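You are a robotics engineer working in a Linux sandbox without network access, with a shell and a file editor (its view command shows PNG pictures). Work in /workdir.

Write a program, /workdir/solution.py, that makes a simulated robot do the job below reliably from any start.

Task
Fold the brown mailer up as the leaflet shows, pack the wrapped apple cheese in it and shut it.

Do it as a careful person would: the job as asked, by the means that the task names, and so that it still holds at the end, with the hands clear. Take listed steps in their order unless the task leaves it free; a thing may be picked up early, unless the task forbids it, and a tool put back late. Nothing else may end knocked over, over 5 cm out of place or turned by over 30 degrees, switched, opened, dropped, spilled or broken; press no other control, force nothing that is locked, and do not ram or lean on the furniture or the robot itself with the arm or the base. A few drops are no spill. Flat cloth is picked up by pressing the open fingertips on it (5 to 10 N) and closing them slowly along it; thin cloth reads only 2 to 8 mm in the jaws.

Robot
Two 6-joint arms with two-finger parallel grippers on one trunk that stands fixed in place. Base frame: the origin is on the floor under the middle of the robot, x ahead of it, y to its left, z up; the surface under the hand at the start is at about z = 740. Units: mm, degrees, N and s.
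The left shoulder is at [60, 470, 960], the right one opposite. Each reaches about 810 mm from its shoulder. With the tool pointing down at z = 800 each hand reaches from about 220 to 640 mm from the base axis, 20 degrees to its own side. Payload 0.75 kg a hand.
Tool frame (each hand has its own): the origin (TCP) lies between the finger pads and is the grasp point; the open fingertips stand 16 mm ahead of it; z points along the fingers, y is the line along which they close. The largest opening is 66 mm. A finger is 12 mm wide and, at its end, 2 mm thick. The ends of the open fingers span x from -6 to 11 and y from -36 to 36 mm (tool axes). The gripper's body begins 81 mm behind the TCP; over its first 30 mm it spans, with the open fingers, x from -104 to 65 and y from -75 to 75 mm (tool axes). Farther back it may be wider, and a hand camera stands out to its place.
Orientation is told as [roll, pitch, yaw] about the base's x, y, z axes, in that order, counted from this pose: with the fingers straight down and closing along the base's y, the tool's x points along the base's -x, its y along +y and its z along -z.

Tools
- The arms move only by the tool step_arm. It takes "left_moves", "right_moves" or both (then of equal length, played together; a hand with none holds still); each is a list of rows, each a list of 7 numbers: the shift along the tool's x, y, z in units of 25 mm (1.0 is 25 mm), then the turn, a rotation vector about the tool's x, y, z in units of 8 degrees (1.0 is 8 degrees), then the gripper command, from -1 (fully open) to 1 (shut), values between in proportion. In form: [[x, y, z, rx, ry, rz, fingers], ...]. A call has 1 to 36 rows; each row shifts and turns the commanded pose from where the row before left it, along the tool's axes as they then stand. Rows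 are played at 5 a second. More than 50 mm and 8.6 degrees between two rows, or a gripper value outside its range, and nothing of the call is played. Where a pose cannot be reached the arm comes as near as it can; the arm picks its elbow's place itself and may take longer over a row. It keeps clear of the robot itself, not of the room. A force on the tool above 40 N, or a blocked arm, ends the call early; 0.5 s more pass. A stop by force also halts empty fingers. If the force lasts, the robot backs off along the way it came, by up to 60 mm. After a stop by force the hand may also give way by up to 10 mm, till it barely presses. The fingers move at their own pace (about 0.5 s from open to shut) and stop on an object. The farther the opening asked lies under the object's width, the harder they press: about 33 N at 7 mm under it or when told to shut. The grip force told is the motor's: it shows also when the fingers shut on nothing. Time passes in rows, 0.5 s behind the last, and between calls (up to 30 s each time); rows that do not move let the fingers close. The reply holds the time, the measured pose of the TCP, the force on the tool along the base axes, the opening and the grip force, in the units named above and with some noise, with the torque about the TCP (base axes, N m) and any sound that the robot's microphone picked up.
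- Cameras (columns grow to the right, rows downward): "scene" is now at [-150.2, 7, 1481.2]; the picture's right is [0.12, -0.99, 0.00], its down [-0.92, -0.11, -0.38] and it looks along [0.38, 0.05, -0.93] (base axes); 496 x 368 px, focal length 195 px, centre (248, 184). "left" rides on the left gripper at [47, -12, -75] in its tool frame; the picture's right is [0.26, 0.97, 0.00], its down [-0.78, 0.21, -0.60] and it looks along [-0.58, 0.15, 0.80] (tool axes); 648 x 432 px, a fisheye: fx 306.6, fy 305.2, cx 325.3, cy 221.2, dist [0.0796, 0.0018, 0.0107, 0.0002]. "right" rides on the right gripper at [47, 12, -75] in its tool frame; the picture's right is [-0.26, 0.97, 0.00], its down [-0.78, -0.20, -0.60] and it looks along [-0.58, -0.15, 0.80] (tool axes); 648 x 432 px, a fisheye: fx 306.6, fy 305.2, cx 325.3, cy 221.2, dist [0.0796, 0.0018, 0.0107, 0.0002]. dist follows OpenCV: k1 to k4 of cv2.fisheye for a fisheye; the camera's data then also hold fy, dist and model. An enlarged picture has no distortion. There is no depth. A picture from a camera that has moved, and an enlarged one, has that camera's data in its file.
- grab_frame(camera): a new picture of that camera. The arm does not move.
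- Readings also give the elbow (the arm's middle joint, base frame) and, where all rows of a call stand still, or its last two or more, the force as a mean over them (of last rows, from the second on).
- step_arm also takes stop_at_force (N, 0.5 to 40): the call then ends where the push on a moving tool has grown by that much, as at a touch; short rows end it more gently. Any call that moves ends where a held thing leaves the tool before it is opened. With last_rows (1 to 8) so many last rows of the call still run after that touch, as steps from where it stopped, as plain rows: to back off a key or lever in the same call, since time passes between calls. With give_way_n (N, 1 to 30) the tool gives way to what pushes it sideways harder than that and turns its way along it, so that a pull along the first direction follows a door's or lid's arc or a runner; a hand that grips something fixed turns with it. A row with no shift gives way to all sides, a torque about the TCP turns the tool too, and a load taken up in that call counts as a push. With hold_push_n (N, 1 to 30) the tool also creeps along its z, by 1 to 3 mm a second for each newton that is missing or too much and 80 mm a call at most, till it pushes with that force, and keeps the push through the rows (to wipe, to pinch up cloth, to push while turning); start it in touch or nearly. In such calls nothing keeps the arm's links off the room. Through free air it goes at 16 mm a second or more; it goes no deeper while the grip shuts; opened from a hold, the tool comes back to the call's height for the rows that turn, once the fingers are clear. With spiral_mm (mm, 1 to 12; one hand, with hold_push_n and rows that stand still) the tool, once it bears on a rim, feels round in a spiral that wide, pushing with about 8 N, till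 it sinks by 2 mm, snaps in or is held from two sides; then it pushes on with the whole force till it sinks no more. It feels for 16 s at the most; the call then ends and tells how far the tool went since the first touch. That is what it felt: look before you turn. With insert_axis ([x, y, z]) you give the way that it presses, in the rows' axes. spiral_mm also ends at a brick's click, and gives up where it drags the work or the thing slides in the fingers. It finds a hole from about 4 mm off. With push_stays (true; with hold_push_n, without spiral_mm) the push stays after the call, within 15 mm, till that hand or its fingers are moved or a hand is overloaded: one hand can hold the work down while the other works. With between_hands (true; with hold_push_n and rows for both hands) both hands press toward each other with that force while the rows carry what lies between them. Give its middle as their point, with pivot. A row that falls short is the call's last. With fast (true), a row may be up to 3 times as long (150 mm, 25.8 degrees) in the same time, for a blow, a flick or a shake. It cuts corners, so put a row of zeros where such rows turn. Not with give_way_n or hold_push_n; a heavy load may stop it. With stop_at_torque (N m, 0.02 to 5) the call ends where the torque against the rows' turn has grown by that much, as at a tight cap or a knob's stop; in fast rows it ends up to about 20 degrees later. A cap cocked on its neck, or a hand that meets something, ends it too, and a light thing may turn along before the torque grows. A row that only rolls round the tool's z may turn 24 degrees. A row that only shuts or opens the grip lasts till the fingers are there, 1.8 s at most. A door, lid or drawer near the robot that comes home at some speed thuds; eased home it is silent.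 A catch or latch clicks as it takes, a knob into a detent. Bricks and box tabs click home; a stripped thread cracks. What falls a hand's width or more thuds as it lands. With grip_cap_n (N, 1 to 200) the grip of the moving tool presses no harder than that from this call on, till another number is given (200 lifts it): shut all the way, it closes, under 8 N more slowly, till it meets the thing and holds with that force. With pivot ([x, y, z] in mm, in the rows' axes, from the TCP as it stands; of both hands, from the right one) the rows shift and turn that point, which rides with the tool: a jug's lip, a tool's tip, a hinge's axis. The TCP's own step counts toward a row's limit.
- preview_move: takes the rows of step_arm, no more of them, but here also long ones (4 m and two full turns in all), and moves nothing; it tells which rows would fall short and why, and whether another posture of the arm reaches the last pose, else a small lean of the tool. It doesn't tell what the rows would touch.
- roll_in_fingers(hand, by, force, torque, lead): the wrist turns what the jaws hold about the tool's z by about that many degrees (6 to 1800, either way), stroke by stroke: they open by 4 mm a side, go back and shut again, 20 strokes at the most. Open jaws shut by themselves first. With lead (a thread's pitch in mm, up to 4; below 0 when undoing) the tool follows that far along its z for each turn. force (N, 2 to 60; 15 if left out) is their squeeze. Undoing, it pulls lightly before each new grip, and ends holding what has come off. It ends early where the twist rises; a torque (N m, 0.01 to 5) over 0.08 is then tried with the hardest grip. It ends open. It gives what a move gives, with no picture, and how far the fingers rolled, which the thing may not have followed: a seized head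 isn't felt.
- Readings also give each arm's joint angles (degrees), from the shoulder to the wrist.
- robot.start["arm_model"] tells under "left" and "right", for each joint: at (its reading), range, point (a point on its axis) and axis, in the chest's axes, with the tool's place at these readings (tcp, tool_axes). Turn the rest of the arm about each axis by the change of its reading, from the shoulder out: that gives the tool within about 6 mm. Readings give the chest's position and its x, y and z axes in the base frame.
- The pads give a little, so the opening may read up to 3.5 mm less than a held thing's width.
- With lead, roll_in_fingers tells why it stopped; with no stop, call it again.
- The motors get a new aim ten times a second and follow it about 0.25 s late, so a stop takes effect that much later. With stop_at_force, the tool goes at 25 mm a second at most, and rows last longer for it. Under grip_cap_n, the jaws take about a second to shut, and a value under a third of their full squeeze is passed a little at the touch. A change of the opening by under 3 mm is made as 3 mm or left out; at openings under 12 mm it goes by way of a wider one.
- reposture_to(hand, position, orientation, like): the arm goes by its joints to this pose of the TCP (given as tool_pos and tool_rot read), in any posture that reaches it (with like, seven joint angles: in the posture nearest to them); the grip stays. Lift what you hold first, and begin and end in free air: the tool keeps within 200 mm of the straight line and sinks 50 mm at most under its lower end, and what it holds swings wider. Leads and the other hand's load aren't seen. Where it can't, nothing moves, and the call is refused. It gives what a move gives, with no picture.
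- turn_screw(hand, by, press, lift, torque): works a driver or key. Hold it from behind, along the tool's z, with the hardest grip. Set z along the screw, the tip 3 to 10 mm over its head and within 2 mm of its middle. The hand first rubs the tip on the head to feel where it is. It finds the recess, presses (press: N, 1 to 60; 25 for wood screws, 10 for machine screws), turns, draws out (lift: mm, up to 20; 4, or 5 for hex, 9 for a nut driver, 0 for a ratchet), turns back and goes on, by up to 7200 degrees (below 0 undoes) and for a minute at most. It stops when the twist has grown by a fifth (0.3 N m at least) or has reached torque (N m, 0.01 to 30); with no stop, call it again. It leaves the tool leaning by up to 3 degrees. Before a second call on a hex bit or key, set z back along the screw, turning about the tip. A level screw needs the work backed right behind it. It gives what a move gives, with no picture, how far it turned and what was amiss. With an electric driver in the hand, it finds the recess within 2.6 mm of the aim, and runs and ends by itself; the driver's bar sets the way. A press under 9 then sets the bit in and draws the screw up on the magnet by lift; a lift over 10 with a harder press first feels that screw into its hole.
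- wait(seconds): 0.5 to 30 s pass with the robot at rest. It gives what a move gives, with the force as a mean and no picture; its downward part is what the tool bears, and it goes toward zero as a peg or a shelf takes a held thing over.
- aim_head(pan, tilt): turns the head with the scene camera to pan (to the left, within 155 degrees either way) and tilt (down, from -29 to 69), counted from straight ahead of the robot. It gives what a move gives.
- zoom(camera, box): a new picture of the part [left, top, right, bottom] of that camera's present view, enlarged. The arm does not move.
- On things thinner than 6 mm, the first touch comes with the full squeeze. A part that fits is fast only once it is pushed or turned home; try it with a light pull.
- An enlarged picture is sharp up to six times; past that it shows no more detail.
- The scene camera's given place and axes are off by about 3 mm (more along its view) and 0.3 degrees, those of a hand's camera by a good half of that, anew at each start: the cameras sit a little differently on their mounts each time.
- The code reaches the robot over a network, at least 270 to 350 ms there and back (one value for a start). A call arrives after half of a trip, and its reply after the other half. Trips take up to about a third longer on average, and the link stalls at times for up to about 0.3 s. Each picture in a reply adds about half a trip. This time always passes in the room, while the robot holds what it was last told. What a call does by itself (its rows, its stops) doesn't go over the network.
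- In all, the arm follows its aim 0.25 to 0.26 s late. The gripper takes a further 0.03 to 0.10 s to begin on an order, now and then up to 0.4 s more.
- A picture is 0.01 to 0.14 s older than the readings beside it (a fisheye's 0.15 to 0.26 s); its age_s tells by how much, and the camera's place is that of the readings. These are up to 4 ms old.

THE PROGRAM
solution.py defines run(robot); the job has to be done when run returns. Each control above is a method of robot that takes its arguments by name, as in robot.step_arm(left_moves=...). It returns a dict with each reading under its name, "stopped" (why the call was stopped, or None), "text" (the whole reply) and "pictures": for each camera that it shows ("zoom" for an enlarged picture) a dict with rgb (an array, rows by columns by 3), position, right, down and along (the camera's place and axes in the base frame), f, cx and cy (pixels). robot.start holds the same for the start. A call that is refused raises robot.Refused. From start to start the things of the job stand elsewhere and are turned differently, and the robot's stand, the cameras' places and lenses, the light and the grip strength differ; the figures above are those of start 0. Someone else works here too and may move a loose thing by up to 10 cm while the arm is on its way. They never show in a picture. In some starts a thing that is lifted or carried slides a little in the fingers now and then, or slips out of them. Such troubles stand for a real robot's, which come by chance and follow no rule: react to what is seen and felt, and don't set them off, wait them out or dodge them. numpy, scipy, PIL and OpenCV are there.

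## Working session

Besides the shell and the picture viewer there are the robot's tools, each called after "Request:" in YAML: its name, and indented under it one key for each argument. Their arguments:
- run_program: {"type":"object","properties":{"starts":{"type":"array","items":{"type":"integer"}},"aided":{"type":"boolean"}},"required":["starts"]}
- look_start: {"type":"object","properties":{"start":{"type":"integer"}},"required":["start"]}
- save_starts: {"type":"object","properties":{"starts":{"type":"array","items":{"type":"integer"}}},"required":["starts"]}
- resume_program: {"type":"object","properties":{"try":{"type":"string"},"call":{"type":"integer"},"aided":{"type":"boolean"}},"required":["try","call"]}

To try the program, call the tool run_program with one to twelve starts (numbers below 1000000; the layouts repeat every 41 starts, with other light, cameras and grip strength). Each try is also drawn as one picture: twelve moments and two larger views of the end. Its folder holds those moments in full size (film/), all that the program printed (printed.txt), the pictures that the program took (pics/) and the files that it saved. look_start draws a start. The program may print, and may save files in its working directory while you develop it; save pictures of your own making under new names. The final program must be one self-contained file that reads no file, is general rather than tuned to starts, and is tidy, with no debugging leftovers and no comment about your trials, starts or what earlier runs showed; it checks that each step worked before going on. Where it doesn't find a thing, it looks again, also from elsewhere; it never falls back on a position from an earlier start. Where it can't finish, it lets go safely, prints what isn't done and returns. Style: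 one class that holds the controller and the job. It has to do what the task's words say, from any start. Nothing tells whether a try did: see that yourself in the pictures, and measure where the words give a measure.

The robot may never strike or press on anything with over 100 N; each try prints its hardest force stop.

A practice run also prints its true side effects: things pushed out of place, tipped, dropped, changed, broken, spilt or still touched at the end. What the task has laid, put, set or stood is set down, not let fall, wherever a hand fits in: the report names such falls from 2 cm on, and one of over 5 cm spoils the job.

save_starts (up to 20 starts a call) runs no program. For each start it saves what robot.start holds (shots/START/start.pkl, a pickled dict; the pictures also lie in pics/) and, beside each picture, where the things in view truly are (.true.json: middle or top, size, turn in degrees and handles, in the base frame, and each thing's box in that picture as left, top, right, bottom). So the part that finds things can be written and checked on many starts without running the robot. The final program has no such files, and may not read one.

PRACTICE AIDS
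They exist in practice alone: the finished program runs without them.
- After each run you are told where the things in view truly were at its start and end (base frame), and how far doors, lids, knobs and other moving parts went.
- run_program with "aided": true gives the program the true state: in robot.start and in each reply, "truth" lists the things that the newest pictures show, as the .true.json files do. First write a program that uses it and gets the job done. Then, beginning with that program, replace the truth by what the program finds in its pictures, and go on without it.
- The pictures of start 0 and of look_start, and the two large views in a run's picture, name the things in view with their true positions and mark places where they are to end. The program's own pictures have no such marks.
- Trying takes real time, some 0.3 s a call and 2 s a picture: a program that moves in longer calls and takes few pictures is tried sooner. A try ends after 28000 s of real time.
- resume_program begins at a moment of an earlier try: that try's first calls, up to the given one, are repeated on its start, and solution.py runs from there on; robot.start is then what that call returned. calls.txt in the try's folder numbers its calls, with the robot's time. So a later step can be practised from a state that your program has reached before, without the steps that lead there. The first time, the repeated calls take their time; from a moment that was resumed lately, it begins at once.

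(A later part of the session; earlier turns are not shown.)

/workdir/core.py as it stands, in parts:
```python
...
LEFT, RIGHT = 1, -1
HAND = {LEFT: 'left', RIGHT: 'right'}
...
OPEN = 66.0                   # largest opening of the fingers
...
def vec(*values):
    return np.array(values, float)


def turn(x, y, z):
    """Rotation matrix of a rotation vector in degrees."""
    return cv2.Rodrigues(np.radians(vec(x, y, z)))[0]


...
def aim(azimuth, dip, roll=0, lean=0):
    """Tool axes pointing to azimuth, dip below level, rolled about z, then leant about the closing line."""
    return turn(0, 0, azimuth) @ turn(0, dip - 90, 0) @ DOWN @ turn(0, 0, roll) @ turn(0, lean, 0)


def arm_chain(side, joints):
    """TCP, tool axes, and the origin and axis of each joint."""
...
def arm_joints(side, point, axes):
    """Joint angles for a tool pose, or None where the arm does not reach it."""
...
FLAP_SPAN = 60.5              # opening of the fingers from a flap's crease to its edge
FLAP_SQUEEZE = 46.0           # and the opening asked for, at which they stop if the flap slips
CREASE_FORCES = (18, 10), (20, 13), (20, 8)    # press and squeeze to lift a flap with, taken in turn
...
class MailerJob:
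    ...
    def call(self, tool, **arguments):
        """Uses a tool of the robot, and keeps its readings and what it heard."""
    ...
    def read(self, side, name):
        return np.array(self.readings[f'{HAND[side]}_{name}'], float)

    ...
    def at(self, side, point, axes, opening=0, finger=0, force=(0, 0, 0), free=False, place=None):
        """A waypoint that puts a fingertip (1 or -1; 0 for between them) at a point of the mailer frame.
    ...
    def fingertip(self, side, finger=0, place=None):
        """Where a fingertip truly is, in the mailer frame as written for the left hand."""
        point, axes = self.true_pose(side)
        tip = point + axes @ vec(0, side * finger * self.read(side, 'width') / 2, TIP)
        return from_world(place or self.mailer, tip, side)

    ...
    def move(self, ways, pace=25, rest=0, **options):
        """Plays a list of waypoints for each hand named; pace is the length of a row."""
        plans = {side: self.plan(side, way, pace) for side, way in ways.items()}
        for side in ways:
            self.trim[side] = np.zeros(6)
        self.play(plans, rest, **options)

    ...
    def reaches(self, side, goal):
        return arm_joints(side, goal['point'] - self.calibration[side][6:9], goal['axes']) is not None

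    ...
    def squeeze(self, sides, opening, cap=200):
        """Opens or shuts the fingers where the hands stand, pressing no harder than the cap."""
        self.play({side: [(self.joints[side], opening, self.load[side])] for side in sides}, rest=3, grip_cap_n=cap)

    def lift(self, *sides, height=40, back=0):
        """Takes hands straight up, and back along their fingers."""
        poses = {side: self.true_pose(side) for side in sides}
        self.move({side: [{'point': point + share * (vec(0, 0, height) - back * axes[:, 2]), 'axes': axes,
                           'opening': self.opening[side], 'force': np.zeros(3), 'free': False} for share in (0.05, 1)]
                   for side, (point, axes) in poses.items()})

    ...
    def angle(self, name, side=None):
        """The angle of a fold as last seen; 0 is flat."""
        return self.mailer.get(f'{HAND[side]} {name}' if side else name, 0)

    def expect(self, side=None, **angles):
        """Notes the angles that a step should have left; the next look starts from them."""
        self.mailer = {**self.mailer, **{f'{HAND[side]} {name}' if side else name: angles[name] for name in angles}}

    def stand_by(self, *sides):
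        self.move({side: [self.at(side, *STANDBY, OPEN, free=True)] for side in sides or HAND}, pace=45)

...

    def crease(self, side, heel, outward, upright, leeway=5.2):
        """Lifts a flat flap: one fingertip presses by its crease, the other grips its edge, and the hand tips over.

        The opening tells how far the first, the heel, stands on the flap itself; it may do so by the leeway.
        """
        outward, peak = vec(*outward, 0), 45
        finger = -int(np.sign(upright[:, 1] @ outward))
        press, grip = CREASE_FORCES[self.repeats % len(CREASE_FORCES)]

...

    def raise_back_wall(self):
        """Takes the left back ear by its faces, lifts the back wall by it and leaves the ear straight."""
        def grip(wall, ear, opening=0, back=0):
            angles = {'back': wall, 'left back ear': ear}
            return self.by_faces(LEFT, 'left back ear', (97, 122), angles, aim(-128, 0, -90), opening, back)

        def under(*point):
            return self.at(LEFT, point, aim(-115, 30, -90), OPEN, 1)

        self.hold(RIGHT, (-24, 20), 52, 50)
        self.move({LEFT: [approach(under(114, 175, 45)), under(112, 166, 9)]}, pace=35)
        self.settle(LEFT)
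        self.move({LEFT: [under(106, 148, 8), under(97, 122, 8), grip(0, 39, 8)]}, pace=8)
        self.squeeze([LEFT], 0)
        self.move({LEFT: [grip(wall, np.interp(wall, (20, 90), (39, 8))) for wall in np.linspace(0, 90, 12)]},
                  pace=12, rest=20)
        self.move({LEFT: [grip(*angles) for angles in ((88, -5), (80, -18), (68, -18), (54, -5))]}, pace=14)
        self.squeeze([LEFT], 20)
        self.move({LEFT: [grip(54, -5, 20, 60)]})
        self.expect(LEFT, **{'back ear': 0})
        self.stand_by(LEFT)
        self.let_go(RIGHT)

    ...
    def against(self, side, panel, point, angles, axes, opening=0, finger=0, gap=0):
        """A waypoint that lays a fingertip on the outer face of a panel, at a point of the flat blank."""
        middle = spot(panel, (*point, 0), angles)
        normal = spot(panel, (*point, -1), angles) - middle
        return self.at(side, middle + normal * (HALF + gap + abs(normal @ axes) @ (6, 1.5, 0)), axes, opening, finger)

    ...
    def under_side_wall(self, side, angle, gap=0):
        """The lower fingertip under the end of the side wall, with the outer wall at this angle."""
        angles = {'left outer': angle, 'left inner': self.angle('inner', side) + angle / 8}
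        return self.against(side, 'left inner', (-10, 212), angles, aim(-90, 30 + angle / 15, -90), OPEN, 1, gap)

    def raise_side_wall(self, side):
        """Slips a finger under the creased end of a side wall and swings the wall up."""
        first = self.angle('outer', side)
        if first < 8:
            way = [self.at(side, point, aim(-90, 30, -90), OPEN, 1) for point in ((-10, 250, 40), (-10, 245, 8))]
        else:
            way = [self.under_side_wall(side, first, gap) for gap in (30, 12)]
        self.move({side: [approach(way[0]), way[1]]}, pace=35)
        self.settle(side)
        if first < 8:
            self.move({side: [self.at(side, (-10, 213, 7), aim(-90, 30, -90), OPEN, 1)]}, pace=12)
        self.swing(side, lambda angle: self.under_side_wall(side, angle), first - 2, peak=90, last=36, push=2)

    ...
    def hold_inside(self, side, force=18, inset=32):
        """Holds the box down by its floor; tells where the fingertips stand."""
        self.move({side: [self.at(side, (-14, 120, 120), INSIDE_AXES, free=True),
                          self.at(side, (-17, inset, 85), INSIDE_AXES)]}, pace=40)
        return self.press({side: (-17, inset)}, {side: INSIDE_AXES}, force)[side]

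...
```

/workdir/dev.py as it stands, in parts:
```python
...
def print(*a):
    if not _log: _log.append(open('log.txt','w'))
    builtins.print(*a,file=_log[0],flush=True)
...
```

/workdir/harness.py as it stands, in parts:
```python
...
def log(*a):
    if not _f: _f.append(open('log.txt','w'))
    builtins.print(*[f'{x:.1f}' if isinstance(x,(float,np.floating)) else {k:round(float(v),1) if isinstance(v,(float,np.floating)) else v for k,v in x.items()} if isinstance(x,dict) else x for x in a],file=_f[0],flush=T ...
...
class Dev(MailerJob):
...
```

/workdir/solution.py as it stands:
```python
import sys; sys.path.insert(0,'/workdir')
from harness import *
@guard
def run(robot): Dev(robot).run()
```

```bash
cd /workdir && awk '/>> fold_side_wall -1/{p=1} />> fold_side_wall 1/{p=0} p' runs/089_start40/log.txt | cut -c1-190 | grep -v " go$" | head -90; grep "ang \|MISR" runs/089_start40/log.txt | awk '$2>160 && $2<400' | cut -c1-200
```

```text
>> fold_side_wall -1
368 l tip [-15.9  32.4   4. ] err [ 0.2 -0.2  0.4] F [-0.4  1.6 25.8] w 0.0 pressed
373 r tip [ -7.7 214.4   4.5] err [ 2.1 -1.4 -2.5] F [-3.9 -2.3  4. ] w 66.0 [ -7.9 181.4  61.6] raise_side_wall
374 r tip [ -9.3 191.2  62.8] err [ 0.5 -1.2 -1. ] F [-0.3 -2.8 -6.5] w 66.0 [ -9.7 156.7 119.1] swing
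375 r tip [-10.9 145.9 100.2] err [-1.   4.   1.5] F [ 0.7 -1.2 -3.9] w 66.0 [-11.5 109.7 155.4] swing
376 r tip [ -9.9 120.6 111. ] err [-0.2  4.   3.3] F [-5.  -3.2  0.1] w 66.0 [-10.6  83.9 165.8] swing
377 r tip [-10.7 107.9 110.3] err [-1.   3.7  0.3] F [-5.3 -4.2  2.3] w 66.0 [-11.5  70.6 164.7] swing
378 r tip [-11.8  94.8 109.6] err [-2.1  3.7 -0.9] F [-5.2 -4.5  1.3] w 66.0 [-12.5  56.8 163.6] swing
379 r tip [-11.8  82.4 107.7] err [-1.8  2.9 -1.8] F [-4.4 -4.6  1.5] w 66.0 [-12.1  43.9 161.4] swing
380 r tip [-13.   68.4 105.9] err [-2.9  4.  -1. ] F [-5.3 -5.1  2.3] w 66.0 [-13.   29.6 159.3] swing
382 r tip [-13.1 174.1  81. ] err [-3.   0.2 -0.9] F [0.4 1.  3.1] w 66.0 [-13.  138.7 136.7] swing
388 r tip [-12.7 134.8  44.8] err [ 3.3  0.3 -3.1] F [-3.9 -3.8  2.2] w 14.1 [-12.6 148.5  41.3] crease_wall_top
389 r tip [-11.4 141.5  43.1] err [ 4.5  0.4 -3.1] F [-0.8 -1.8  2.4] w 0.0 [-11.4 141.5  43.1] squeeze 0 6.9
390 r tip [-11.4 141.5  43.1] err [ 4.5  0.4 -3.1] F [-1.4 -2.2  0.4] w 0.0 [-11.4 141.5  43.1] squeeze 0 6.9
391 r tip [-15.8 162.3   8.1] err [ 0.2 -1.8 -4.3] F [-4.9 -7.1  4.3] w 0.0 [-15.8 162.3   8.1] crease_wall_top
392 r tip [-16.9 146.6  41.5] err [-0.9  0.4 -1.7] F [ 6.1  8.6 -3.6] w 0.0 [-16.9 146.6  41.5] crease_wall_top
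393 r tip [-17.1 135.4  37.6] err [-1.   0.3 -1.4] F [ 0.3 -0.9 -0.4] w 24.0 [-16.9 158.   45.8] squeeze 24 0.0
   ang 395 {Lback ear: 91, Linner: 16, Lfront ear: 83, back: 76, front: 86, Rfront ear: 83, Rinner: 30, Router: 4, Rback ear: 88} [397.0, 3.0, 741.0] 0.0 0
fold side wall was cut short: the top of the wall is not creased
   ang 409 {Lback ear: 91, Linner: 16, Lfront ear: 83, back: 76, front: 86, Rfront ear: 83, Rinner: 30, Router: 4, Rback ear: 88} [397.0, 3.0, 741.0] 0.0 0
== fold_side_wall: call 412 t 844.1 398.3 8.0 -0.2
>> fold_side_wall -1
420 l tip [-18.3  34.2   3.1] err [ 0.8  0.8 -0.3] F [-1.9  3.7 26.8] w 0.0 pressed
425 r tip [ -9.6 213.3   6.4] err [ 0.3 -0.1 -0.6] F [-4.7 -2.6  3.7] w 66.0 [ -9.7 180.   63.4] raise_side_wall
426 r tip [ -7.7 183.7  69.9] err [ 2.2  1.2 -0.8] F [-0.5 -1.1 -5.9] w 66.0 [ -7.9 148.8 125.9] swing
427 r tip [-10.1 136.  105.8] err [-0.2  4.   2.7] F [ 0.2 -0.6 -5. ] w 66.0 [-10.4  99.7 160.9] swing
428 r tip [ -9.4 122.4 111.7] err [0.3 4.3 4.5] F [-3.3 -2.8 -0.8] w 66.0 [-10.1  85.8 166.7] swing
429 r tip [-11.6 109.5 110.7] err [-1.7  3.6  0.9] F [-5.1 -5.   1.2] w 66.0 [-11.9  72.3 165.2] swing
430 r tip [-12.2  93.7 112.3] err [-2.4  5.8  1.7] F [-5.7 -4.9  1.6] w 66.0 [-12.9  55.8 166.3] swing
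431 r tip [-10.7  80.8 110.9] err [-0.7  4.8  1.4] F [-4.  -4.7  2. ] w 66.0 [-10.8  42.6 164.7] swing
432 r tip [-12.1  67.9 107.4] err [-2.3  4.3  0.6] F [-5.3 -5.2  2.4] w 66.0 [-12.6  29.3 160.9] swing
434 r tip [ -9.9 174.4  81.1] err [ 0.2 -0.3 -0.8] F [0.2 2.1 3.2] w 66.0 [ -9.9 139.2 136.9] swing
440 r tip [-15.8 132.9  47.5] err [ 0.3  2.2 -0.4] F [-4.6 -4.6  1.2] w 14.1 [-15.7 146.5  44.1] crease_wall_top
441 r tip [-14.4 139.1  46.3] err [1.5 2.8 0.1] F [-2.8 -3.   2.6] w 0.0 [-14.4 139.1  46.3] squeeze 0 19.9
442 r tip [-14.4 139.1  46.3] err [1.5 2.8 0.1] F [-3.  -3.3  2. ] w 0.0 [-14.4 139.1  46.3] squeeze 0 19.5
443 r tip [-15.1 160.8   7.4] err [ 1.  -0.3 -4.9] F [-5.2 -8.1  3.7] w 0.0 [-15.1 160.8   7.4] crease_wall_top
444 r tip [-15.2 146.9  42.7] err [ 0.8  0.1 -0.4] F [ 6.4  9.2 -3.3] w 0.0 [-15.2 146.9  42.7] crease_wall_top
445 r tip [-15.7 135.6  38.1] err [ 0.4  0.1 -1. ] F [-0.6 -0.7 -0.3] w 24.0 [-15.7 158.1  46.3] squeeze 24 0.1
   ang 447 {Lback ear: 91, Linner: 16, Lfront ear: 83, back: 76, front: 88, Rfront ear: 83, Rinner: 30, Router: 5, Rback ear: 88} [398.0, 3.0, 741.0] 0.0 0
fold side wall was cut short: the top of the wall is not creased
   ang 461 {Lback ear: 91, Linner: 16, Lfront ear: 83, back: 76, front: 88, Rfront ear: 83, Rinner: 30, Router: 5, Rback ear: 88} [397.0, 3.0, 741.0] 0.0 0
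== fold_side_wall: call 464 t 949.5 398.3 7.7 -0.2
>> fold_side_wall -1
471 l tip [-15.3  35.    3.7] err [ 0.  -0.2  0.2] F [-0.7 -0.1 26.6] w 0.0 pressed
476 r tip [ -7.8 212.3   7. ] err [ 2.   0.9 -0. ] F [-3.6 -2.2  3.4] w 66.0 [ -8.1 179.   64. ] raise_side_wall
477 r tip [ -8.5 183.7  72.9] err [ 1.5 -0.4  0.6] F [ 0.1 -1.9 -5.9] w 66.0 [ -8.5 148.8 129. ] swing
478 r tip [-11.9 134.4 105. ] err [-2.   4.   1.6] F [-0.1  0.1 -5. ] w 66.0 [-12.2  98.1 160.1] swing
479 r tip [-12.  121.3 110.1] err [-2.3  4.1  2.7] F [-4.2 -2.8 -0.2] w 66.0 [-12.8  84.5 164.8] swing
480 r tip [-12.7 107.2 111.4] err [-2.8  4.9  1.7] F [-5.5 -3.3  1.9] w 66.0 [-13.1  69.7 165.8] swing
481 r tip [-11.8  94.7 110.7] err [-2.   3.6  0.5] F [-4.1 -4.1  2.2] w 66.0 [-12.4  57.2 165. ] swing
482 r tip [-12.   81.3 108.6] err [-2.   3.8 -0.6] F [-5.8 -4.2  1.5] w 66.0 [-12.4  42.8 162.2] swing
483 r tip [-12.3  69.2 105.3] err [-2.6  2.7 -1.2] F [-4.4 -4.9  1.6] w 66.0 [-13.1  30.4 158.6] swing
485 r tip [-12.  172.5  79.4] err [-2.   1.1 -2.8] F [0.8 0.9 2.8] w 66.0 [-12.1 137.2 135.1] swing
491 r tip [-13.1 131.2  50. ] err [2.9 3.8 2.1] F [-4.  -4.8  1.4] w 14.1 [-13.  144.8  46.5] crease_wall_top
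492 r tip [-12.7 137.6  47.6] err [3.1 4.2 1.4] F [-4.4 -3.7  2.2] w 0.0 [-12.7 137.6  47.6] squeeze 0 19.7
493 r tip [-12.7 137.6  47.6] err [3.1 4.2 1.4] F [-3.4 -4.1  2. ] w 0.0 [-12.7 137.6  47.6] squeeze 0 19.1
494 r tip [-17.  161.6   8.7] err [-0.9 -1.1 -3.7] F [-4.8 -7.   3.4] w 0.0 [-17.  161.6   8.7] crease_wall_top
495 r tip [-17.5 147.3  42.7] err [-1.5 -0.3 -0.5] F [ 5.6  8.  -2.8] w 0.0 [-17.5 147.3  42.7] crease_wall_top
496 r tip [-17.4 135.3  39.2] err [-1.4  0.4  0.2] F [-0.7 -1.2 -0.7] w 24.0 [-17.3 157.9  47.4] squeeze 24 0.1
   ang 498 {Lback ear: 91, Linner: 16, Lfront ear: 83, back: 76, front: 88, Rfront ear: 83, Rinner: 30, Router: 8, Rback ear: 88} [398.0, 3.0, 741.0] 0.0 0
fold side wall was cut short: the top of the wall is not creased
   ang 512 {Lback ear: 91, Linner: 16, Lfront ear: 83, back: 76, front: 88, Rfront ear: 83, Rinner: 30, Router: 8, Rback ear: 88} [398.0, 3.0, 741.0] 0.0 0
== fold_side_wall: call 515 t 1052.1 398.5 7.6 -0.2
>> fold_side_wall -1
522 l tip [-16.4  30.1   3.5] err [ 1.1 -0.1 -0.4] F [-3.7  6.1 24.1] w 0.0 pressed
527 r tip [ -9.  212.6   8.1] err [0.9 0.4 1.1] F [-4.7 -2.4  3.7] w 66.0 [ -9.  179.6  65.3] raise_side_wall
528 r tip [ -8.6 181.7  74.6] err [ 1.4 -0.5 -0.1] F [ 0.6 -0.8 -6.4] w 66.0 [ -8.5 146.8 130.6] swing
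529 r tip [ -8.8 136.  105.9] err [1.1 1.3 1.8] F [-0.4 -2.2 -4.4] w 66.0 [ -9.   99.4 160.8] swing
530 r tip [ -9.2 122.3 111. ] err [0.5 2.2 3.2] F [-4.  -4.2  1.7] w 66.0 [ -9.8  85.3 165.6] swing
531 r tip [ -9.6 108.3 112. ] err [0.2 3.2 2.1] F [-5.3 -4.9  1.6] w 66.0 [-10.   70.7 166.3] swing
532 r tip [ -9.7  95.4 111.6] err [0.  2.6 1.2] F [-5.3 -5.8  2.1] w 66.0 [-10.3  57.8 165.8] swing
533 r tip [ -9.4  83.8 110.1] err [0.5 1.3 0.7] F [-5.3 -5.7  2. ] w 66.0 [ -9.5  45.3 163.7] swing
534 r tip [-10.   69.4 108.7] err [-0.2  2.7  1.9] F [-5.3 -6.   2.5] w 66.0 [-10.2  30.9 162.3] swing
536 r tip [-11.  174.8  80. ] err [-1.  -0.7 -2. ] F [0.7 0.6 3.5] w 66.0 [-11.3 139.4 135.7] swing
542 r tip [-15.8 133.3  46.1] err [ 0.3  1.7 -1.8] F [-4.8 -5.6  2.5] w 14.3 [-15.8 147.2  42.7] crease_wall_top
543 r tip [-14.8 135.9  45.1] err [ 1.2  2.8 -1.9] F [-3.  -4.5  5.1] w 6.6 [-14.7 142.3  43.5] squeeze 0 6.7
544 r tip [-14.8 135.9  45.1] err [ 1.2  2.8 -1.9] F [-3.  -3.3  4. ] w 6.6 [-14.7 142.3  43.5] squeeze 0 6.3
545 r tip [-15.2 162.   11.7] err [ 0.9 -2.7  0. ] F [-6.2 -9.3  7.2] w 2.9 [-15.2 164.4  13.2] crease_wall_top
546 r tip [-14.4 147.9  42.8] err [ 1.7 -1.8  0. ] F [ 6.8  7.7 -2.5] w 2.2 [-14.4 149.9  43.6] crease_wall_top
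547 r tip [-14.9 137.5  39. ] err [ 1.1 -1.9  0. ] F [-1.2 -0.2 -1.2] w 24.2 [-14.9 160.3  47.3] squeeze 24 0.0
   ang 549 {Lback ear: 91, Linner: 16, Lfront ear: 83, back: 77, front: 86, Rfront ear: 83, Rinner: 23, Rtop: 54, Router: 30, Rback ear: 88} [399.0, 0.0, 741.0] 0.0 0
551 r tip [-26.9 107.2  39.2] err [ 4.1 -1.2 -1.8] F [ 0.2 -3.1 -5.1] w 60.1 [-26.6  64.6  81.6] roll_side_wall
552 r tip [-26.1 100.7  32.3] err [5.1 1.1 5. ] F [-3.6 -6.   6.5] w 48.0 [-25.6  54.3  44.7] roll
555 r tip [-26.3  95.9  31.8] err [ 4.5  7.  12. ] F [5.1 7.6 3.5] w 23.3 [-26.2  72.6  31.1] roll
556 r tip [-30.9 105.6  24.6] err [-0.1  3.4  2.7] F [4.5 8.6 0.3] w 32.3 [-31.1  73.3  24.9] latch_side_wall
557 r tip [-29.5 105.6  16.4] err [1.4 1.3 4.5] F [-0.9 -1.8  9.8] w 27.9 [-29.5  77.7  16.6] latch_side_wall
   ! 558 stopped in row 1 (right hand): the held thing left the tool; the commanded pose is now the measured one
563 r tip [-26.5  91.9  13.7] err [4.4 5.  1.8] F [ 1.4  1.6 -0.5] w 8.4 [-26.5  83.5  13.9] squeeze 0 23.8
564 r tip [-26.3  91.6  13.8] err [4.5 5.3 1.8] F [ 1.9  3.  -0.2] w 8.4 [-26.3  83.2  13.9] squeeze 0 23.6
565 r tip [-28.4  95.    8.6] err [ 2.6  2.2 -0.4] F [-3.5 -3.5 20.1] w 8.4 [-28.3  86.6   8.6] latch_side_wall
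   ang 180 {Linner: 15, back: 43, Rinner: 30} [304.0, 38.0, 742.0] 0.0 0
   ang 201 {Linner: 16, back: 39, Rinner: 29} [395.0, -1.0, 741.0] 0.0 0
   ang 221 {Linner: 16, back: 36, front: 16, Rinner: 29} [393.0, -3.0, 742.0] 0.0 0
   MISREAD 221 {'right inner': '29>14'}
   ang 250 {Linner: 16, Lfront ear: -35, back: 36, front: 94, Rfront ear: -37, Rinner: 29} [395.0, 0.0, 742.0] -1.0 0
   ang 278 {Lback ear: -26, Linner: 16, Lfront ear: -35, back: 92, front: 92, Rfront ear: -37, Rinner: 29, Rback ear: -26} [395.0, 2.0, 742.0] 0.0 0
   ang 317 {Lback ear: 91, Linner: 16, Lfront ear: 84, back: 81, front: 88, Rfront ear: -37, Rinner: 29, Rback ear: -26} [397.0, 4.0, 741.0] 0.0 0
   ang 359 {Lback ear: 91, Linner: 16, Lfront ear: 84, back: 76, front: 85, Rfront ear: 83, Rinner: 29, Rback ear: 88} [397.0, 3.0, 741.0] 0.0 0
   ang 395 {Lback ear: 91, Linner: 16, Lfront ear: 83, back: 76, front: 86, Rfront ear: 83, Rinner: 30, Router: 4, Rback ear: 88} [397.0, 3.0, 741.0] 0.0 0
```

```bash
cd /workdir && export OMP_NUM_THREADS=1; python3 dr.py 304 {} 400 2>&1 | grep -i "crease"; python3 - <<'EOF'
from core import *
np.set_printoptions(precision=1,suppress=True)
for x0 in (397,):
  for by in (0,20,30,35,40,45):
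    ax=turn(*by*np.cross((-1,0,0),(0,0,1)))@aim(-90,90)
    p=vec(x0-62,76,743)-ax@vec(0,30,16)
    j=arm_joints(LEFT,p,ax); print(by,j, None if j is None else arm_chain(LEFT,j)[2][[2,3]].round().tolist())
EOF
grep -h "tip_over" runs/089_start{38,41,43,48}/log.txt | awk '$0~/ l tip \[ *-[56]/' | cut -c1-120; grep -B3 -A1 "passed its limit" runs/077_start27/log.txt | cut -c1-130
```

```text
crease_inner_wall (-1,) 67 rows q5min [45. 37.] |q4,q6|max [45. 57.] 
crease_inner_wall (1,) 68 rows q5min [31. 39.] |q4,q6|max [45. 53.] 
crease_back_ear () 69 rows q5min [38. 39.] |q4,q6|max [45. 56.] 
crease_front_wall () 83 rows q5min [48. 49.] |q4,q6|max [40. 39.] 
crease_tuck () 55 rows q5min [52. 49.] |q4,q6|max [120. 115.] 
0 [ 58.1  39.3  91.4   0.   49.3 -31.9] [[185.0, 269.0, 1154.0], [305.0, 76.0, 959.0]]
20 [ 50.9  46.5  77.4  16.4  69.9 -46.7] [[223.0, 269.0, 1123.0], [381.0, 76.0, 956.0]]
30 [ 47.8  52.   68.6  22.   81.3 -49.8] [[244.0, 267.0, 1097.0], [417.0, 76.0, 945.0]]
35 [ 46.5  55.2  63.6  24.6  87.2 -50.5] [[253.0, 267.0, 1082.0], [434.0, 76.0, 937.0]]
40 [ 45.2  58.8  58.2  27.2  93.1 -50.7] [[263.0, 266.0, 1064.0], [451.0, 76.0, 928.0]]
45 [ 44.1  62.8  52.3  29.9  99.2 -50.3] [[271.0, 265.0, 1044.0], [466.0, 76.0, 917.0]]
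195 l tip [-61.4  73.8   5.1] err [-0.3  0.2  0. ] F [-4.1  5.7 22.3] w 59.9 [-120.9   74.2   12.1] tip_over
196 l tip [-59.2  74.2   5.7] err [1.8 0.7 0.5] F [-5.4  5.6 22.8] w 59.6 [-101.8   74.5   47.4] tip_over
197 l tip [-60.6  73.8   5.5] err [0.3 0.3 0.4] F [ 4.  -4.9 13.3] w 59.6 [-116.8   74.1   25.4] tip_over
196 l tip [-65.7  77.1   4. ] err [0.8 0.1 0.4] F [-4.3  6.6 25.8] w 58.0 [-123.3   77.4   10.7] tip_over
197 l tip [-63.4  76.2   6.1] err [ 2.8 -0.4  2.6] F [-6.7  6.3 25. ] w 58.0 [-104.8   76.6   46.7] tip_over
198 l tip [-64.8  76.7   5.4] err [ 1.4 -0.   1.7] F [ 3.9 -4.8 13.7] w 58.0 [-119.5   77.    24.6] tip_over
208 l tip [-62.4  78.9   3.3] err [ 0.3 -0.4  1. ] F [-6.6  6.7 24.6] w 58.6 [-120.5   79.4   10.5] tip_over
209 l tip [-61.   78.7   4.6] err [ 1.3 -0.7  2.1] F [-6.8  5.5 24.8] w 58.6 [-102.9   79.    45.5] tip_over
210 l tip [-62.5  79.2   3.5] err [-0.1 -0.2  1. ] F [ 4.1 -4.3 14. ] w 58.6 [-117.7   79.7   23.2] tip_over
218 l tip [-60.4  74.7   4.3] err [0.2 0.3 0.5] F [-4.8  5.6 20. ] w 59.2 [-119.2   75.    11.3] tip_over
219 l tip [-59.2  74.9   5.1] err [1.5 0.6 1.3] F [-7.1  7.8 23.9] w 58.9 [-100.9   75.3   46.7] tip_over
220 l tip [-60.1  75.1   4.3] err [0.2 0.8 0.4] F [ 4.2 -7.1 12.1] w 59.1 [-115.9   75.5   23.8] tip_over
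372 r tip [-10.2 180.5  76.4] err [-0.1 -0.  -1.7] F [1.3 2.5 3.8] w 66.0 [-10.2 145.2 132.2] swing
378 r tip [-14.7 134.6  45.3] err [ 1.4  0.3 -2.7] F [-3.8 -4.2  1.6] w 14.5 [-14.6 148.7  41.8] crease_wall_top
379 r tip [-15.  138.8  44.2] err [ 1.1  0.1 -2.7] F [-1.3 -2.7  5.5] w 6.2 [-15.  144.9  42.7] squeeze 0 7.8
   ! 380 stopped in row 2 (left hand): the force on the tool passed its limit at 40 N (the readings are from after the stop); the 
fold side wall was cut short: stopped in row 2 (left hand): the force on the tool passed its limit at 40 N (the readings are from 
   ang 395 {Rinner: 18, Rback ear: 90, Rtop: 10, Router: 43, front: 88, Lfront ear: 86, back: 80, Rfront ear: 84, Lback ear: 92, L
```

```bash
cd /workdir && python3 - <<'EOF'
s=open('core.py').read()
old=s[s.index("    def crease(self, side, heel"):s.index("    def raise_back_wall(self):")]
new='''    def grip_flap(self, side, heel, outward, axes, finger, leeway):
        """Presses one fingertip, the heel, down by a flat flap's crease and grips the flap's edge with the other.

        The opening tells how far the heel stands on the flap itself; it may do so by the leeway.
        """
        press, grip = CREASE_FORCES[self.repeats % len(CREASE_FORCES)]
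        self.move({side: [self.at(side, (*heel, 70), axes, OPEN, finger, free=True)]}, pace=40)
        for tries_left in (2, 1, 0):
            self.press({side: heel}, {side: axes}, press, OPEN, finger)
            self.squeeze([side], FLAP_SQUEEZE, grip)
            miss = self.read(side, 'width') - FLAP_SPAN
            if -leeway < miss < 3.7 or not tries_left:
                break
            self.squeeze([side], OPEN)
            if FLAP_SPAN + miss > FLAP_SQUEEZE + 2:
                heel = heel + vec(*outward) * ((self.fingertip(side, finger)[:2] - heel) @ outward + miss)
            self.lift(side, height=10)
        return press

    def crease(self, side, fold, heel, outward, upright, leeway=5.2):
        """Lifts a flat flap by tipping the hand that grips it over its heel, so that the flap stays a little raised."""
        def tipped(by):
            return turn(*by * np.cross((*outward, 0), (0, 0, 1))) @ upright

        def tip_over(*angles):
            width = self.read(side, 'width')
            way = [self.at(side, heel, tipped(by), width, finger, (0, 0, -press)) for by in angles]
            self.move({side: [{**goal, 'opening': FLAP_SQUEEZE} for goal in way]}, pace=10)
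            return self.read(side, 'width') > FLAP_SQUEEZE + 5

        finger, peak = -int(np.sign(upright[:2, 1] @ outward)), 45
        press = self.grip_flap(side, heel, outward, tipped(-1.9), finger, leeway)
        heel = self.fingertip(side, finger)
        while peak > 30 and not self.reaches(side, self.at(side, heel, tipped(peak + 3), 57, finger)):
            peak -= 2
        if tip_over(-1.9, -1.9, -1.2, -0.7, 0, 1, 3, 7) and tip_over(20, 30):
            heel[2] = self.fingertip(side, finger)[2]
            if tip_over(peak, peak, peak):
                self.expect(**{fold: 18})
                tip_over(20)
        self.squeeze([side], OPEN)
        self.lift(side, height=70)
        self.stand_by(side)

    def crease_inner_wall(self, side):
        self.crease(side, f'{HAND[side]} inner', (0, 169), (0, 1), aim(0, 90))

    def crease_back_ear(self):
        self.crease(LEFT, 'left back ear', (88, 92), (0, 1), aim(0, 83))

    def crease_front_wall(self):
        self.crease(LEFT, 'front', (-63, 76), (-1, 0), aim(-90, 90), leeway=2.8)

'''
s=s.replace(old,new)
old=s[s.index('''        """The lower fingertip under the end of the side wall'''):s.index("    def raise_side_wall")]
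new='''        """The lower fingertip under the end of the side wall, with the outer wall at this angle.

        It aims deeper as the wall rises, since the creases give.
        """
        inner = self.angle('inner', side)
        point = -10, 212 - np.clip(angle, 0, 30) * np.clip(inner + 6 * self.repeats, 15, 36) / 90
        angles = {'left outer': angle, 'left inner': inner + angle / 8}
        return self.against(side, 'left inner', point, angles, aim(-90, 30 + angle / 15, -90), OPEN, 1, gap)

'''
s=s.replace(old,new)
open('core.py','w').write(s)
EOF
awk 'length>120' core.py; export OMP_NUM_THREADS=1; python3 dr.py 304 {} 400 2>&1 | grep -i "crease\|side_wall\|mailer is\|Not"; grep "^== fold_ears" runs/089_start40/log.txt
cat > solution.py <<'EOF'
import sys; sys.path.insert(0,'/workdir')
from harness import *
@guard
def run(robot):
    d=Dev(robot,'089_start40'); d.until='pack_cheese'; d.run()
EOF
```

```text
crease_inner_wall (-1,) 67 rows q5min [45. 37.] |q4,q6|max [45. 57.] 
crease_inner_wall (1,) 68 rows q5min [31. 39.] |q4,q6|max [45. 53.] 
crease_back_ear () 69 rows q5min [38. 39.] |q4,q6|max [45. 56.] 
crease_front_wall () 83 rows q5min [48. 49.] |q4,q6|max [40. 39.] 
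fold_side_wall (-1,) 306 rows q5min [46. 20.] |q4,q6|max [110. 151.] r.rail/right inner 1@232-272
fold_side_wall (-1,) 75 rows q5min [49. 46.] |q4,q6|max [40. 59.] r.d405/tuck 4@8-66; r.d405/lid 4@12-64; r.d405/right wing 4@14-64
fold_side_wall (1,) 306 rows q5min [20. 46.] |q4,q6|max [110. 151.] l.d405/left wing 4@202-274; l.d405/lid 4@208-274; l.rail/left inner 1@232-272; l.d405/tuck 4@276-276
fold_side_wall (1,) 75 rows q5min [46. 49.] |q4,q6|max [40. 59.] l.d405/tuck 4@8-66; l.d405/lid 4@12-64; l.d405/left wing 4@14-64
crease_tuck () 55 rows q5min [52. 49.] |q4,q6|max [120. 115.] 
The mailer is folded and shut, with the cheese in it.
== fold_ears: call 320 t 658.8 397.4 9.2 -0.3
== fold_ears: call 362 t 741.4 398.0 8.3 -0.2
```

Request:
resume_program:
  try: "089_start40"
  call: 362
  aided: true

```text
start 40: the program ran to its end; ended at 1169 s after 191 calls; force stops 0; side effects: none; picture: runs/090_start40/film.png
truly, at the start (base frame, mm): brown mailer middle [382.0, 159.0, 741.0], turned -86.0 degrees; wrapped apple cheese middle [418.0, -226.0, 756.0], turned -94.0 degrees; brown mailer inside top [386.0, 160.0, 743.0], turned -86.0 degrees; brown mailer left outer wall middle [374.0, 289.0, 741.0], turned to 0.0 degrees (shut 90.0, open 0.0); brown mailer left wall top middle [372.0, 324.0, 741.0], turned to 0.0 degrees (shut 90.0, open 0.0); brown mailer left back ear middle [466.0, 287.0, 741.0], turned to 0.0 degrees (shut 90.0, open 0.0); brown mailer left inner wall middle [369.0, 358.0, 741.0], turned to 0.0 degrees (shut 90.0, open 0.0); brown mailer left front ear middle [283.0, 276.0, 741.0], turned to -0.0 degrees (shut 90.0, open 0.0); brown mailer back wall middle [475.0, 165.0, 741.0], turned to -0.0 degrees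 (shut 90.0, open 0.0); brown mailer left lid wing middle [560.0, 281.0, 741.0], turned to 0.0 degrees (shut 90.0, open 0.0); brown mailer front wall middle [289.0, 154.0, 741.0], turned to 0.0 degrees (shut 90.0, open 0.0); brown mailer lid middle [566.0, 171.0, 741.0], turned to 0.0 degrees (shut 90.0, open 0.0); brown mailer right front ear middle [298.0, 31.0, 741.0], turned to -0.0 degrees (shut 90.0, open 0.0); brown mailer right inner wall middle [394.0, -39.0, 741.0], turned to 0.0 degrees (shut 90.0, open 0.0); brown mailer right wall top middle [392.0, -5.0, 741.0], turned to 0.0 degrees (shut 90.0, open 0.0); brown mailer right outer wall middle [390.0, 30.0, 741.0], turned to 0.0 degrees (shut 90.0, open 0.0)
truly, at the end (base frame, mm): brown mailer middle [388.0, 2.0, 741.0], turned -91.0 degrees; wrapped apple cheese middle [389.0, 1.0, 759.0], turned 1.0 degrees; brown mailer inside top [392.0, 2.0, 743.0], turned -91.0 degrees; brown mailer right lid wing middle [453.0, -110.0, 865.0], turned to -0.0 degrees (shut 90.0, open 0.0); brown mailer left lid wing middle [458.0, 111.0, 865.0], turned to 0.2 degrees (shut 90.0, open 0.0); brown mailer right wall top middle [386.0, -93.0, 805.0], turned to 78.7 degrees (shut 90.0, open 0.0); brown mailer left wall top middle [390.0, 97.0, 805.0], turned to 80.6 degrees (shut 90.0, open 0.0); brown mailer right outer wall middle [386.0, -97.0, 773.0], turned to 89.6 degrees (shut 90.0, open 0.0); brown mailer right back ear middle [421.0, -94.0, 773.0], turned to 89.5 degrees (shut 90.0, open 0.0); brown mailer right inner wall middle [386.0, -90.0, 775.0], turned to 100.5 degrees (shut 90.0, open 0.0); brown mailer left outer wall middle [390.0, 100.0, 773.0], turned to 89.6 degrees (shut 90.0, open 0.0);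 brown mailer right front ear middle [350.0, -92.0, 773.0], turned to 89.5 degrees (shut 90.0, open 0.0); brown mailer left back ear middle [425.0, 96.0, 773.0], turned to 89.5 degrees (shut 90.0, open 0.0); brown mailer left inner wall middle [390.0, 93.0, 775.0], turned to 98.7 degrees (shut 90.0, open 0.0); brown mailer left front ear middle [354.0, 98.0, 773.0], turned to 89.5 degrees (shut 90.0, open 0.0); brown mailer lid middle [456.0, 0.0, 864.0], turned to -0.5 degrees (shut 90.0, open 0.0)
truly, parts that move: brown mailer left outer wall turns from 90 (shut) to 0 (open) degrees: 0 at the start, -0.6 to 89.9 on the way, 89.6 at the end; brown mailer left wall top turns from 90 (shut) to 0 (open) degrees: 0 at the start, -3.5 to 97.2 on the way, 80.6 at the end; brown mailer left back ear turns from 90 (shut) to 0 (open) degrees: 0 at the start, -47.7 to 156.3 on the way, 89.5 at the end; brown mailer left inner wall turns from 90 (shut) to 0 (open) degrees: 0 at the start, 0 to 108.8 on the way, 98.7 at the end; brown mailer left front ear turns from 90 (shut) to 0 (open) degrees: -0 at the start, -62.8 to 144.1 on the way, 89.5 at the end; brown mailer back wall turns from 90 (shut) to 0 (open) degrees: -0 at the start, -0 to 153 on the way, 87.4 at the end; brown mailer left lid wing turns from 90 (shut) to 0 (open) degrees: 0 at the start, 0 to 4.9 on the way, 0.2 at the end; brown mailer front wall turns from 90 (shut) to 0 (open) degrees: 0 at the start, 0 to 157 on the way, 87.1 at the end
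```

```bash
cd /workdir && python3 an.py 090; grep "ang \|squeeze 0 [67]\|>>" runs/090*/log.txt | cut -c1-200; grep -h "ang " runs/089_start4[138]/log.txt | grep "top: [3-7]" | sed 's/[LR]*[a-z]* ear: -*[0-9]*,*//g' | cut -c1-150
```

```text
090_start40 side -1#411 the top of the wall is not creased 0 clicks; side -1#481 again 0 clicks | == pack_cheese: call 553 t 1168.8 388.9 6.7 -1.2
>> fold_side_wall -1
   ang 394 {Lback ear: 91, Linner: 16, Lfront ear: 83, back: 76, front: 86, Rfront ear: 83, Rinner: 33, Router: 8, Rback ear: 88} [397.0, 2.0, 741.0] 0.0 0
   ang 408 {Lback ear: 91, Linner: 16, Lfront ear: 83, back: 76, front: 86, Rfront ear: 83, Rinner: 33, Router: 8, Rback ear: 88} [397.0, 3.0, 741.0] 0.0 0
>> fold_side_wall -1
438 r tip [-12.5 138.3  47.7] err [3.4 1.1 0.8] F [-5.  -6.6  5.4] w 5.1 [-12.5 143.2  46.4] squeeze 0 7.5
   ang 444 {Lback ear: 91, Linner: 16, Lfront ear: 83, back: 77, front: 86, Rfront ear: 83, Rinner: 23, Rtop: 56, Router: 27, Rback ear: 88} [398.0, 1.0, 741.0] 0.0 0
   ang 478 {Lback ear: 91, Linner: 16, Lfront ear: 83, back: 84, front: 84, Rfront ear: 90, Rinner: 101, Rtop: 78, Router: 90, Rback ear: 90} [395.0, 4.0, 741.0] 0.0 0
>> fold_side_wall 1
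   ang 509 {Louter: 29, Ltop: 54, Lback ear: 91, Linner: 18, Lfront ear: 84, back: 84, front: 84, Rfront ear: 90, Rinner: 101, Rtop: 78, Router: 90, Rback ear: 90} [395.0, 4.0, 741.0] 0.0 0
   ang 530 {Louter: 90, Ltop: 81, Lback ear: 90, Linner: 99, Lfront ear: 90, back: 87, front: 87, Rfront ear: 90, Rinner: 100, Rtop: 79, Router: 90, Rback ear: 90} [393.0, 3.0, 741.0] 0.0 0
>> pack_cheese
544 r tip [196.3 348.4   5.3] err [-1.1 -1.9 -4.8] F [-2.8 -0.1  2.8] w 55.0 [196.7 293.4   5.1] squeeze 0 6.0
   ang 552 {Louter: 90, Ltop: 81, Lback ear: 90, Linner: 99, Lfront ear: 90, back: 87, front: 87, Rfront ear: 90, Rinner: 100, Rtop: 79, Router: 90, Rback ear: 90} [388.0, 2.0, 741.0] -1.0 0
   ang 388 { Rinner: 15, Rtop: 62,  Router: 30, Linner: 19,  front: 86, back: 81, } [407.0, 9.0, 741.0] 0.0 0
   ang 437 { Rinner: 98, Rtop: 81, Louter: 31,  Ltop: 61, Router: 90, Linner: 16,  front: 88, back: 88, } [408.0, 9.0, 741.0] 0.0 0
   ang 408 { Linner: 18,  front: 85,  Rinner: 16, Rtop: 57, back: 83, Router: 33, } [406.0, 10.0, 741.0] 1.0 0
   ang 456 { Ltop: 61, Louter: 31, Linner: 16,  front: 88,  Rinner: 99, Rtop: 80, back: 88, Router: 90, } [408.0, 14.0, 741.0] 2.0 0
   ang 399 {Rinner: 17,  Rtop: 52, back: 79, Router: 33,  front: 86,  Linner: 18, } [393.0, 12.0, 741.0] 2.0 0
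   ang 470 {Rinner: 99,  Rtop: 80, back: 88, Router: 90, Louter: 30,  front: 88, Ltop: 56,  Linner: 18, } [393.0, 17.0, 741.0] 2.0 0
```

```bash
cd /workdir && python3 - <<'EOF'
s=open('core.py').read()
old=s[s.index('''        """The lower fingertip under the end of the side wall'''):s.index("    def raise_side_wall")]
new='''        """The lower fingertip under the end of the side wall, deeper the steeper that is, at this angle of the wall."""
        inner = self.angle('inner', side)
        point = -10, np.interp(inner + 3 * self.repeats, (21, 30), (212, 202))
        angles = {'left outer': angle, 'left inner': inner + angle / 8}
        return self.against(side, 'left inner', point, angles, aim(-90, 30 + angle / 15, -90), OPEN, 1, gap)

'''
s=s.replace(old,new)
open('core.py','w').write(s)
EOF
awk 'length>120' core.py; awk '/>> fold_side_wall -1/{n++} n==2' runs/090*/log.txt | grep -v " go$" | sed -n '17,50p' | cut -c1-130
cat > solution.py <<'EOF'
import sys; sys.path.insert(0,'/workdir')
from harness import *
class X(Dev):
    def say(s,*a): pass
    def move(s,ways,*a,**k):
        super().move(ways,*a,**k)
        if sys._getframe(1).f_code.co_name in('swing','raise_side_wall'):
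            s.call('zoom',camera='scene',box=[170,60,340,187]); t=s.truth
            log(s.fingertip(RIGHT,1),[round(t['right '+k]['now']) for k in('outer wall','wall top','inner wall')],t['base']['tilt'],t['base']['centre'])
@guard
def run(robot):
    d=X(robot,'089_start40'); d.hold_inside(LEFT); d.raise_side_wall(RIGHT)
EOF
```

```text
442 r tip [-12.2 137.8  37.5] err [ 3.7 -2.1 -1.5] F [-0.8 -1.   0.3] w 24.2 [-12.4 160.5  45.9] squeeze 24 0.0
   ang 444 {Lback ear: 91, Linner: 16, Lfront ear: 83, back: 77, front: 86, Rfront ear: 83, Rinner: 23, Rtop: 56, Router: 27, Rbac
446 r tip [-26.9 108.3  39.9] err [ 4.1 -2.5 -0.9] F [-0.1 -3.4 -4.6] w 59.8 [-26.7  64.9  81. ] roll_side_wall
447 r tip [-26.4 100.2  32. ] err [4.6 0.9 4.3] F [-4.6 -7.7  4.6] w 46.4 [-26.2  55.3  43.7] roll
450 r tip [-27.1  96.1  32.1] err [ 3.7  6.1 12.3] F [2.8 3.7 2.3] w 21.8 [-27.   74.3  31.4] roll
451 r tip [-32.6 105.7  24.4] err [-1.6  3.1  2.6] F [ 3.9  7.4 -3.5] w 31.9 [-32.6  73.8  24.7] latch_side_wall
452 r tip [-32.7 106.5  14.2] err [-1.7  0.2  2.2] F [-3.7 -4.9  7. ] w 27.3 [-32.8  79.2  14.1] latch_side_wall
454 r tip [-31.1  97.7  10.9] err [-0.1 -0.6 -1.1] F [-1.5 -1.2  7.2] w 8.1 [-31.1  89.6  10.9] squeeze 0 32.5
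455 r tip [-31.1  97.9  10.9] err [-0.1 -0.6 -1.1] F [-2.9 -1.2  5.9] w 8.6 [-31.1  89.3  10.9] squeeze 0 11.7
456 r tip [-32.   97.8   3.4] err [-0.9 -0.4 -5.6] F [ 1.7  2.8 16.8] w 8.8 [-32.   89.    3.4] latch_side_wall
458 r tip [-31.3 105.4   3.6] err [-0.3 -0.2 -0.8] F [0.9 0.1 0.1] w 24.2 [-31.3  81.2   3.5] squeeze 24 0.5
459 r tip [-33.  108.8  14.7] err [-2.  -2.1 -1.4] F [ 5.3  8.2 -5.2] w 27.3 [-33.2  81.5  14.5] latch_side_wall
462 r tip [-32.6  96.7  15.8] err [-1.6  0.5 -0.1] F [2.6 3.9 0.2] w 8.4 [-32.7  88.3  15.9] squeeze 0 33.0
463 r tip [-31.7  97.1  16.7] err [-0.8  0.2  0.7] F [2.1 3.5 0.3] w 8.8 [-31.8  88.3  16.7] squeeze 0 11.8
464 r tip [-34.4 101.9   3.4] err [-3.2 -4.1 -5.7] F [ 0.1  0.6 29.6] w 9.0 [-34.4  92.9   3.2] latch_side_wall
466 r tip [-33.4 107.7   4. ] err [-2.3 -2.5 -0.4] F [0.9 0.1 0.8] w 24.0 [-33.3  83.7   3.8] squeeze 24 0.1
467 r tip [-33.7 109.6  17.5] err [-2.4 -2.4 -2.7] F [ 0.3  0.  -4.4] w 27.9 [-33.5  81.7  17.1] latch_side_wall
471 r tip [-32.9  98.   17.4] err [-1.8 -0.8 -2.6] F [-3.8 -3.5  4. ] w 8.1 [-32.9  89.9  17.3] squeeze 0 33.4
472 r tip [-33.1  98.5  17.4] err [-1.9 -1.1 -2.6] F [-2.3 -2.7  2.8] w 8.6 [-33.1  89.9  17.3] squeeze 0 15.0
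473 r tip [-33.7  98.8   2.9] err [-2.5 -1.3 -6.1] F [-3.7 -3.8 26.5] w 8.8 [-33.6  90.    2.8] latch_side_wall
475 r tip [-32.1 105.4   4.1] err [-1.1 -0.3  0.1] F [0.3 0.1 1.5] w 24.0 [-32.1  81.4   3.9] squeeze 24 0.1
   ang 478 {Lback ear: 91, Linner: 16, Lfront ear: 83, back: 84, front: 84, Rfront ear: 90, Rinner: 101, Rtop: 78, Router: 90, Rba
== fold_side_wall: call 481 t 1000.9 395.8 8.8 0.1
>> fold_side_wall 1
487 r tip [-18.8  32.9   2.4] err [0.3 0.4 0.5] F [ 2.3  2.7 26.8] w 0.0 pressed
489 l tip [ -9.4 214.2   6.5] err [ 0.7  1.3 -0.5] F [-4.2  2.8  3. ] w 66.0 [ -9.3 181.2  63.7] raise_side_wall
490 l tip [-10.2 192.5  55.1] err [-0.4 -1.3  0.5] F [ 0.2  1.3 -5.5] w 66.0 [-10.6 157.6 111.1] swing
491 l tip [ -9.6 155.8  92.7] err [ 0.3 -1.7  1.3] F [-1.   2.8 -6.2] w 66.0 [-10.  119.7 147.9] swing
492 l tip [-10.8 131.  103.7] err [-0.8 -3.3  1. ] F [-0.4  2.5 -4.4] w 66.0 [-11.   93.9 158.4] swing
493 l tip [-10.  118.1 108.1] err [-0.3 -3.7  1.9] F [-5.7  5.3  0.9] w 66.0 [-10.5  80.6 162.4] swing
494 l tip [-11.5 105.9 107.7] err [-1.6 -3.  -0.4] F [-5.6  5.1  2.2] w 66.0 [-11.8  68.  161.7] swing
495 l tip [-10.3  93.4 108.2] err [-0.4 -2.6 -0.2] F [-5.2  4.7  2.1] w 66.0 [-10.5  55.1 161.9] swing
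496 l tip [-10.7  81.6 107.5] err [-0.9 -1.6  0.3] F [-5.2  6.   3.1] w 66.0 [-11.1  42.8 160.9] swing
498 l tip [-10.6 180.5  72.3] err [-0.5  0.8 -0.2] F [ 2.2 -1.6  3.7] w 66.0 [-10.4 145.  128. ] swing
```

Request:
resume_program:
  try: "089_start40"
  call: 362
  aided: true

```text
start 40: the program ran to its end; ended at 785 s after 31 calls; force stops 0; side effects: parcel box is still touched; picture: runs/091_start40/film.png
truly, at the start (base frame, mm): brown mailer middle [382.0, 159.0, 741.0], turned -86.0 degrees; wrapped apple cheese middle [418.0, -226.0, 756.0], turned -94.0 degrees; brown mailer inside top [386.0, 160.0, 743.0], turned -86.0 degrees; brown mailer left outer wall middle [374.0, 289.0, 741.0], turned to 0.0 degrees (shut 90.0, open 0.0); brown mailer left wall top middle [372.0, 324.0, 741.0], turned to 0.0 degrees (shut 90.0, open 0.0); brown mailer left back ear middle [466.0, 287.0, 741.0], turned to 0.0 degrees (shut 90.0, open 0.0); brown mailer left inner wall middle [369.0, 358.0, 741.0], turned to 0.0 degrees (shut 90.0, open 0.0); brown mailer left front ear middle [283.0, 276.0, 741.0], turned to -0.0 degrees (shut 90.0, open 0.0); brown mailer back wall middle [475.0, 165.0, 741.0], turned to -0.0 degrees (shut 90.0, open 0.0); brown mailer left lid wing middle [560.0, 281.0, 741.0], turned to 0.0 degrees (shut 90.0, open 0.0); brown mailer front wall middle [289.0, 154.0, 741.0], turned to 0.0 degrees (shut 90.0, open 0.0); brown mailer lid middle [566.0, 171.0, 741.0], turned to 0.0 degrees (shut 90.0, open 0.0); brown mailer right front ear middle [298.0, 31.0, 741.0], turned to -0.0 degrees (shut 90.0, open 0.0); brown mailer right inner wall middle [394.0, -39.0, 741.0], turned to 0.0 degrees (shut 90.0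, open 0.0); brown mailer right wall top middle [392.0, -5.0, 741.0], turned to 0.0 degrees (shut 90.0, open 0.0); brown mailer right outer wall middle [390.0, 30.0, 741.0], turned to 0.0 degrees (shut 90.0, open 0.0)
truly, at the end (base frame, mm): brown mailer middle [397.0, 3.0, 741.0], turned -90.0 degrees; wrapped apple cheese middle [590.0, -316.0, 756.0], turned -90.0 degrees; brown mailer inside top [401.0, 3.0, 743.0], turned -90.0 degrees; brown mailer front wall middle [333.0, 3.0, 773.0], turned to 85.0 degrees (shut 90.0, open 0.0); brown mailer left front ear middle [361.0, 101.0, 774.0], turned to 83.5 degrees (shut 90.0, open 0.0); brown mailer left back ear middle [439.0, 97.0, 777.0], turned to 91.3 degrees (shut 90.0, open 0.0); brown mailer right inner wall middle [397.0, -187.0, 773.0], turned to 32.9 degrees (shut 90.0, open 0.0); brown mailer back wall middle [466.0, 3.0, 772.0], turned to 76.5 degrees (shut 90.0, open 0.0); brown mailer left outer wall middle [398.0, 133.0, 741.0], turned to 0.0 degrees (shut 90.0, open 0.0); brown mailer right wall top middle [397.0, -161.0, 752.0], turned to -0.9 degrees (shut 90.0, open 0.0); brown mailer right front ear middle [360.0, -95.0, 774.0], turned to 83.1 degrees (shut 90.0, open 0.0); brown mailer right outer wall middle [397.0, -127.0, 747.0], turned to 9.5 degrees (shut 90.0, open 0.0); brown mailer right lid wing middle [486.0, -108.0, 862.0], turned to -0.0 degrees (shut 90.0, open 0.0); brown mailer right back ear middle [439.0, -93.0, 777.0], turned to 88.0 degrees (shut 90.0, open 0.0); brown mailer left wall top middle [398.0, 168.0, 742.0], turned to 0.6 degrees (shut 90.0, open 0.0); brown mailer lid middle [486.0, 3.0, 861.0], turned to 1.0 degrees (shut 90.0, open 0.0)
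truly, parts that move: brown mailer left outer wall turns from 90 (shut) to 0 (open) degrees: 0 at the start, 0 to 0 on the way, 0 at the end; brown mailer left wall top turns from 90 (shut) to 0 (open) degrees: 0 at the start, 0 to 0.7 on the way, 0.6 at the end; brown mailer left back ear turns from 90 (shut) to 0 (open) degrees: 0 at the start, 0 to 91.3 on the way, 91.3 at the end; brown mailer left inner wall turns from 90 (shut) to 0 (open) degrees: 0 at the start, 0 to 16.1 on the way, 16.1 at the end; brown mailer left front ear turns from 90 (shut) to 0 (open) degrees: -0 at the start, -0 to 83.5 on the way, 83.5 at the end; brown mailer back wall turns from 90 (shut) to 0 (open) degrees: -0 at the start, -0 to 76.5 on the way, 76.5 at the end; brown mailer left lid wing turns from 90 (shut) to 0 (open) degrees: 0 at the start, 0 to 0.2 on the way, 0.2 at the end; brown mailer front wall turns from 90 (shut) to 0 (open) degrees: 0 at the start, 0 to 85 on the way, 85 at the end
```

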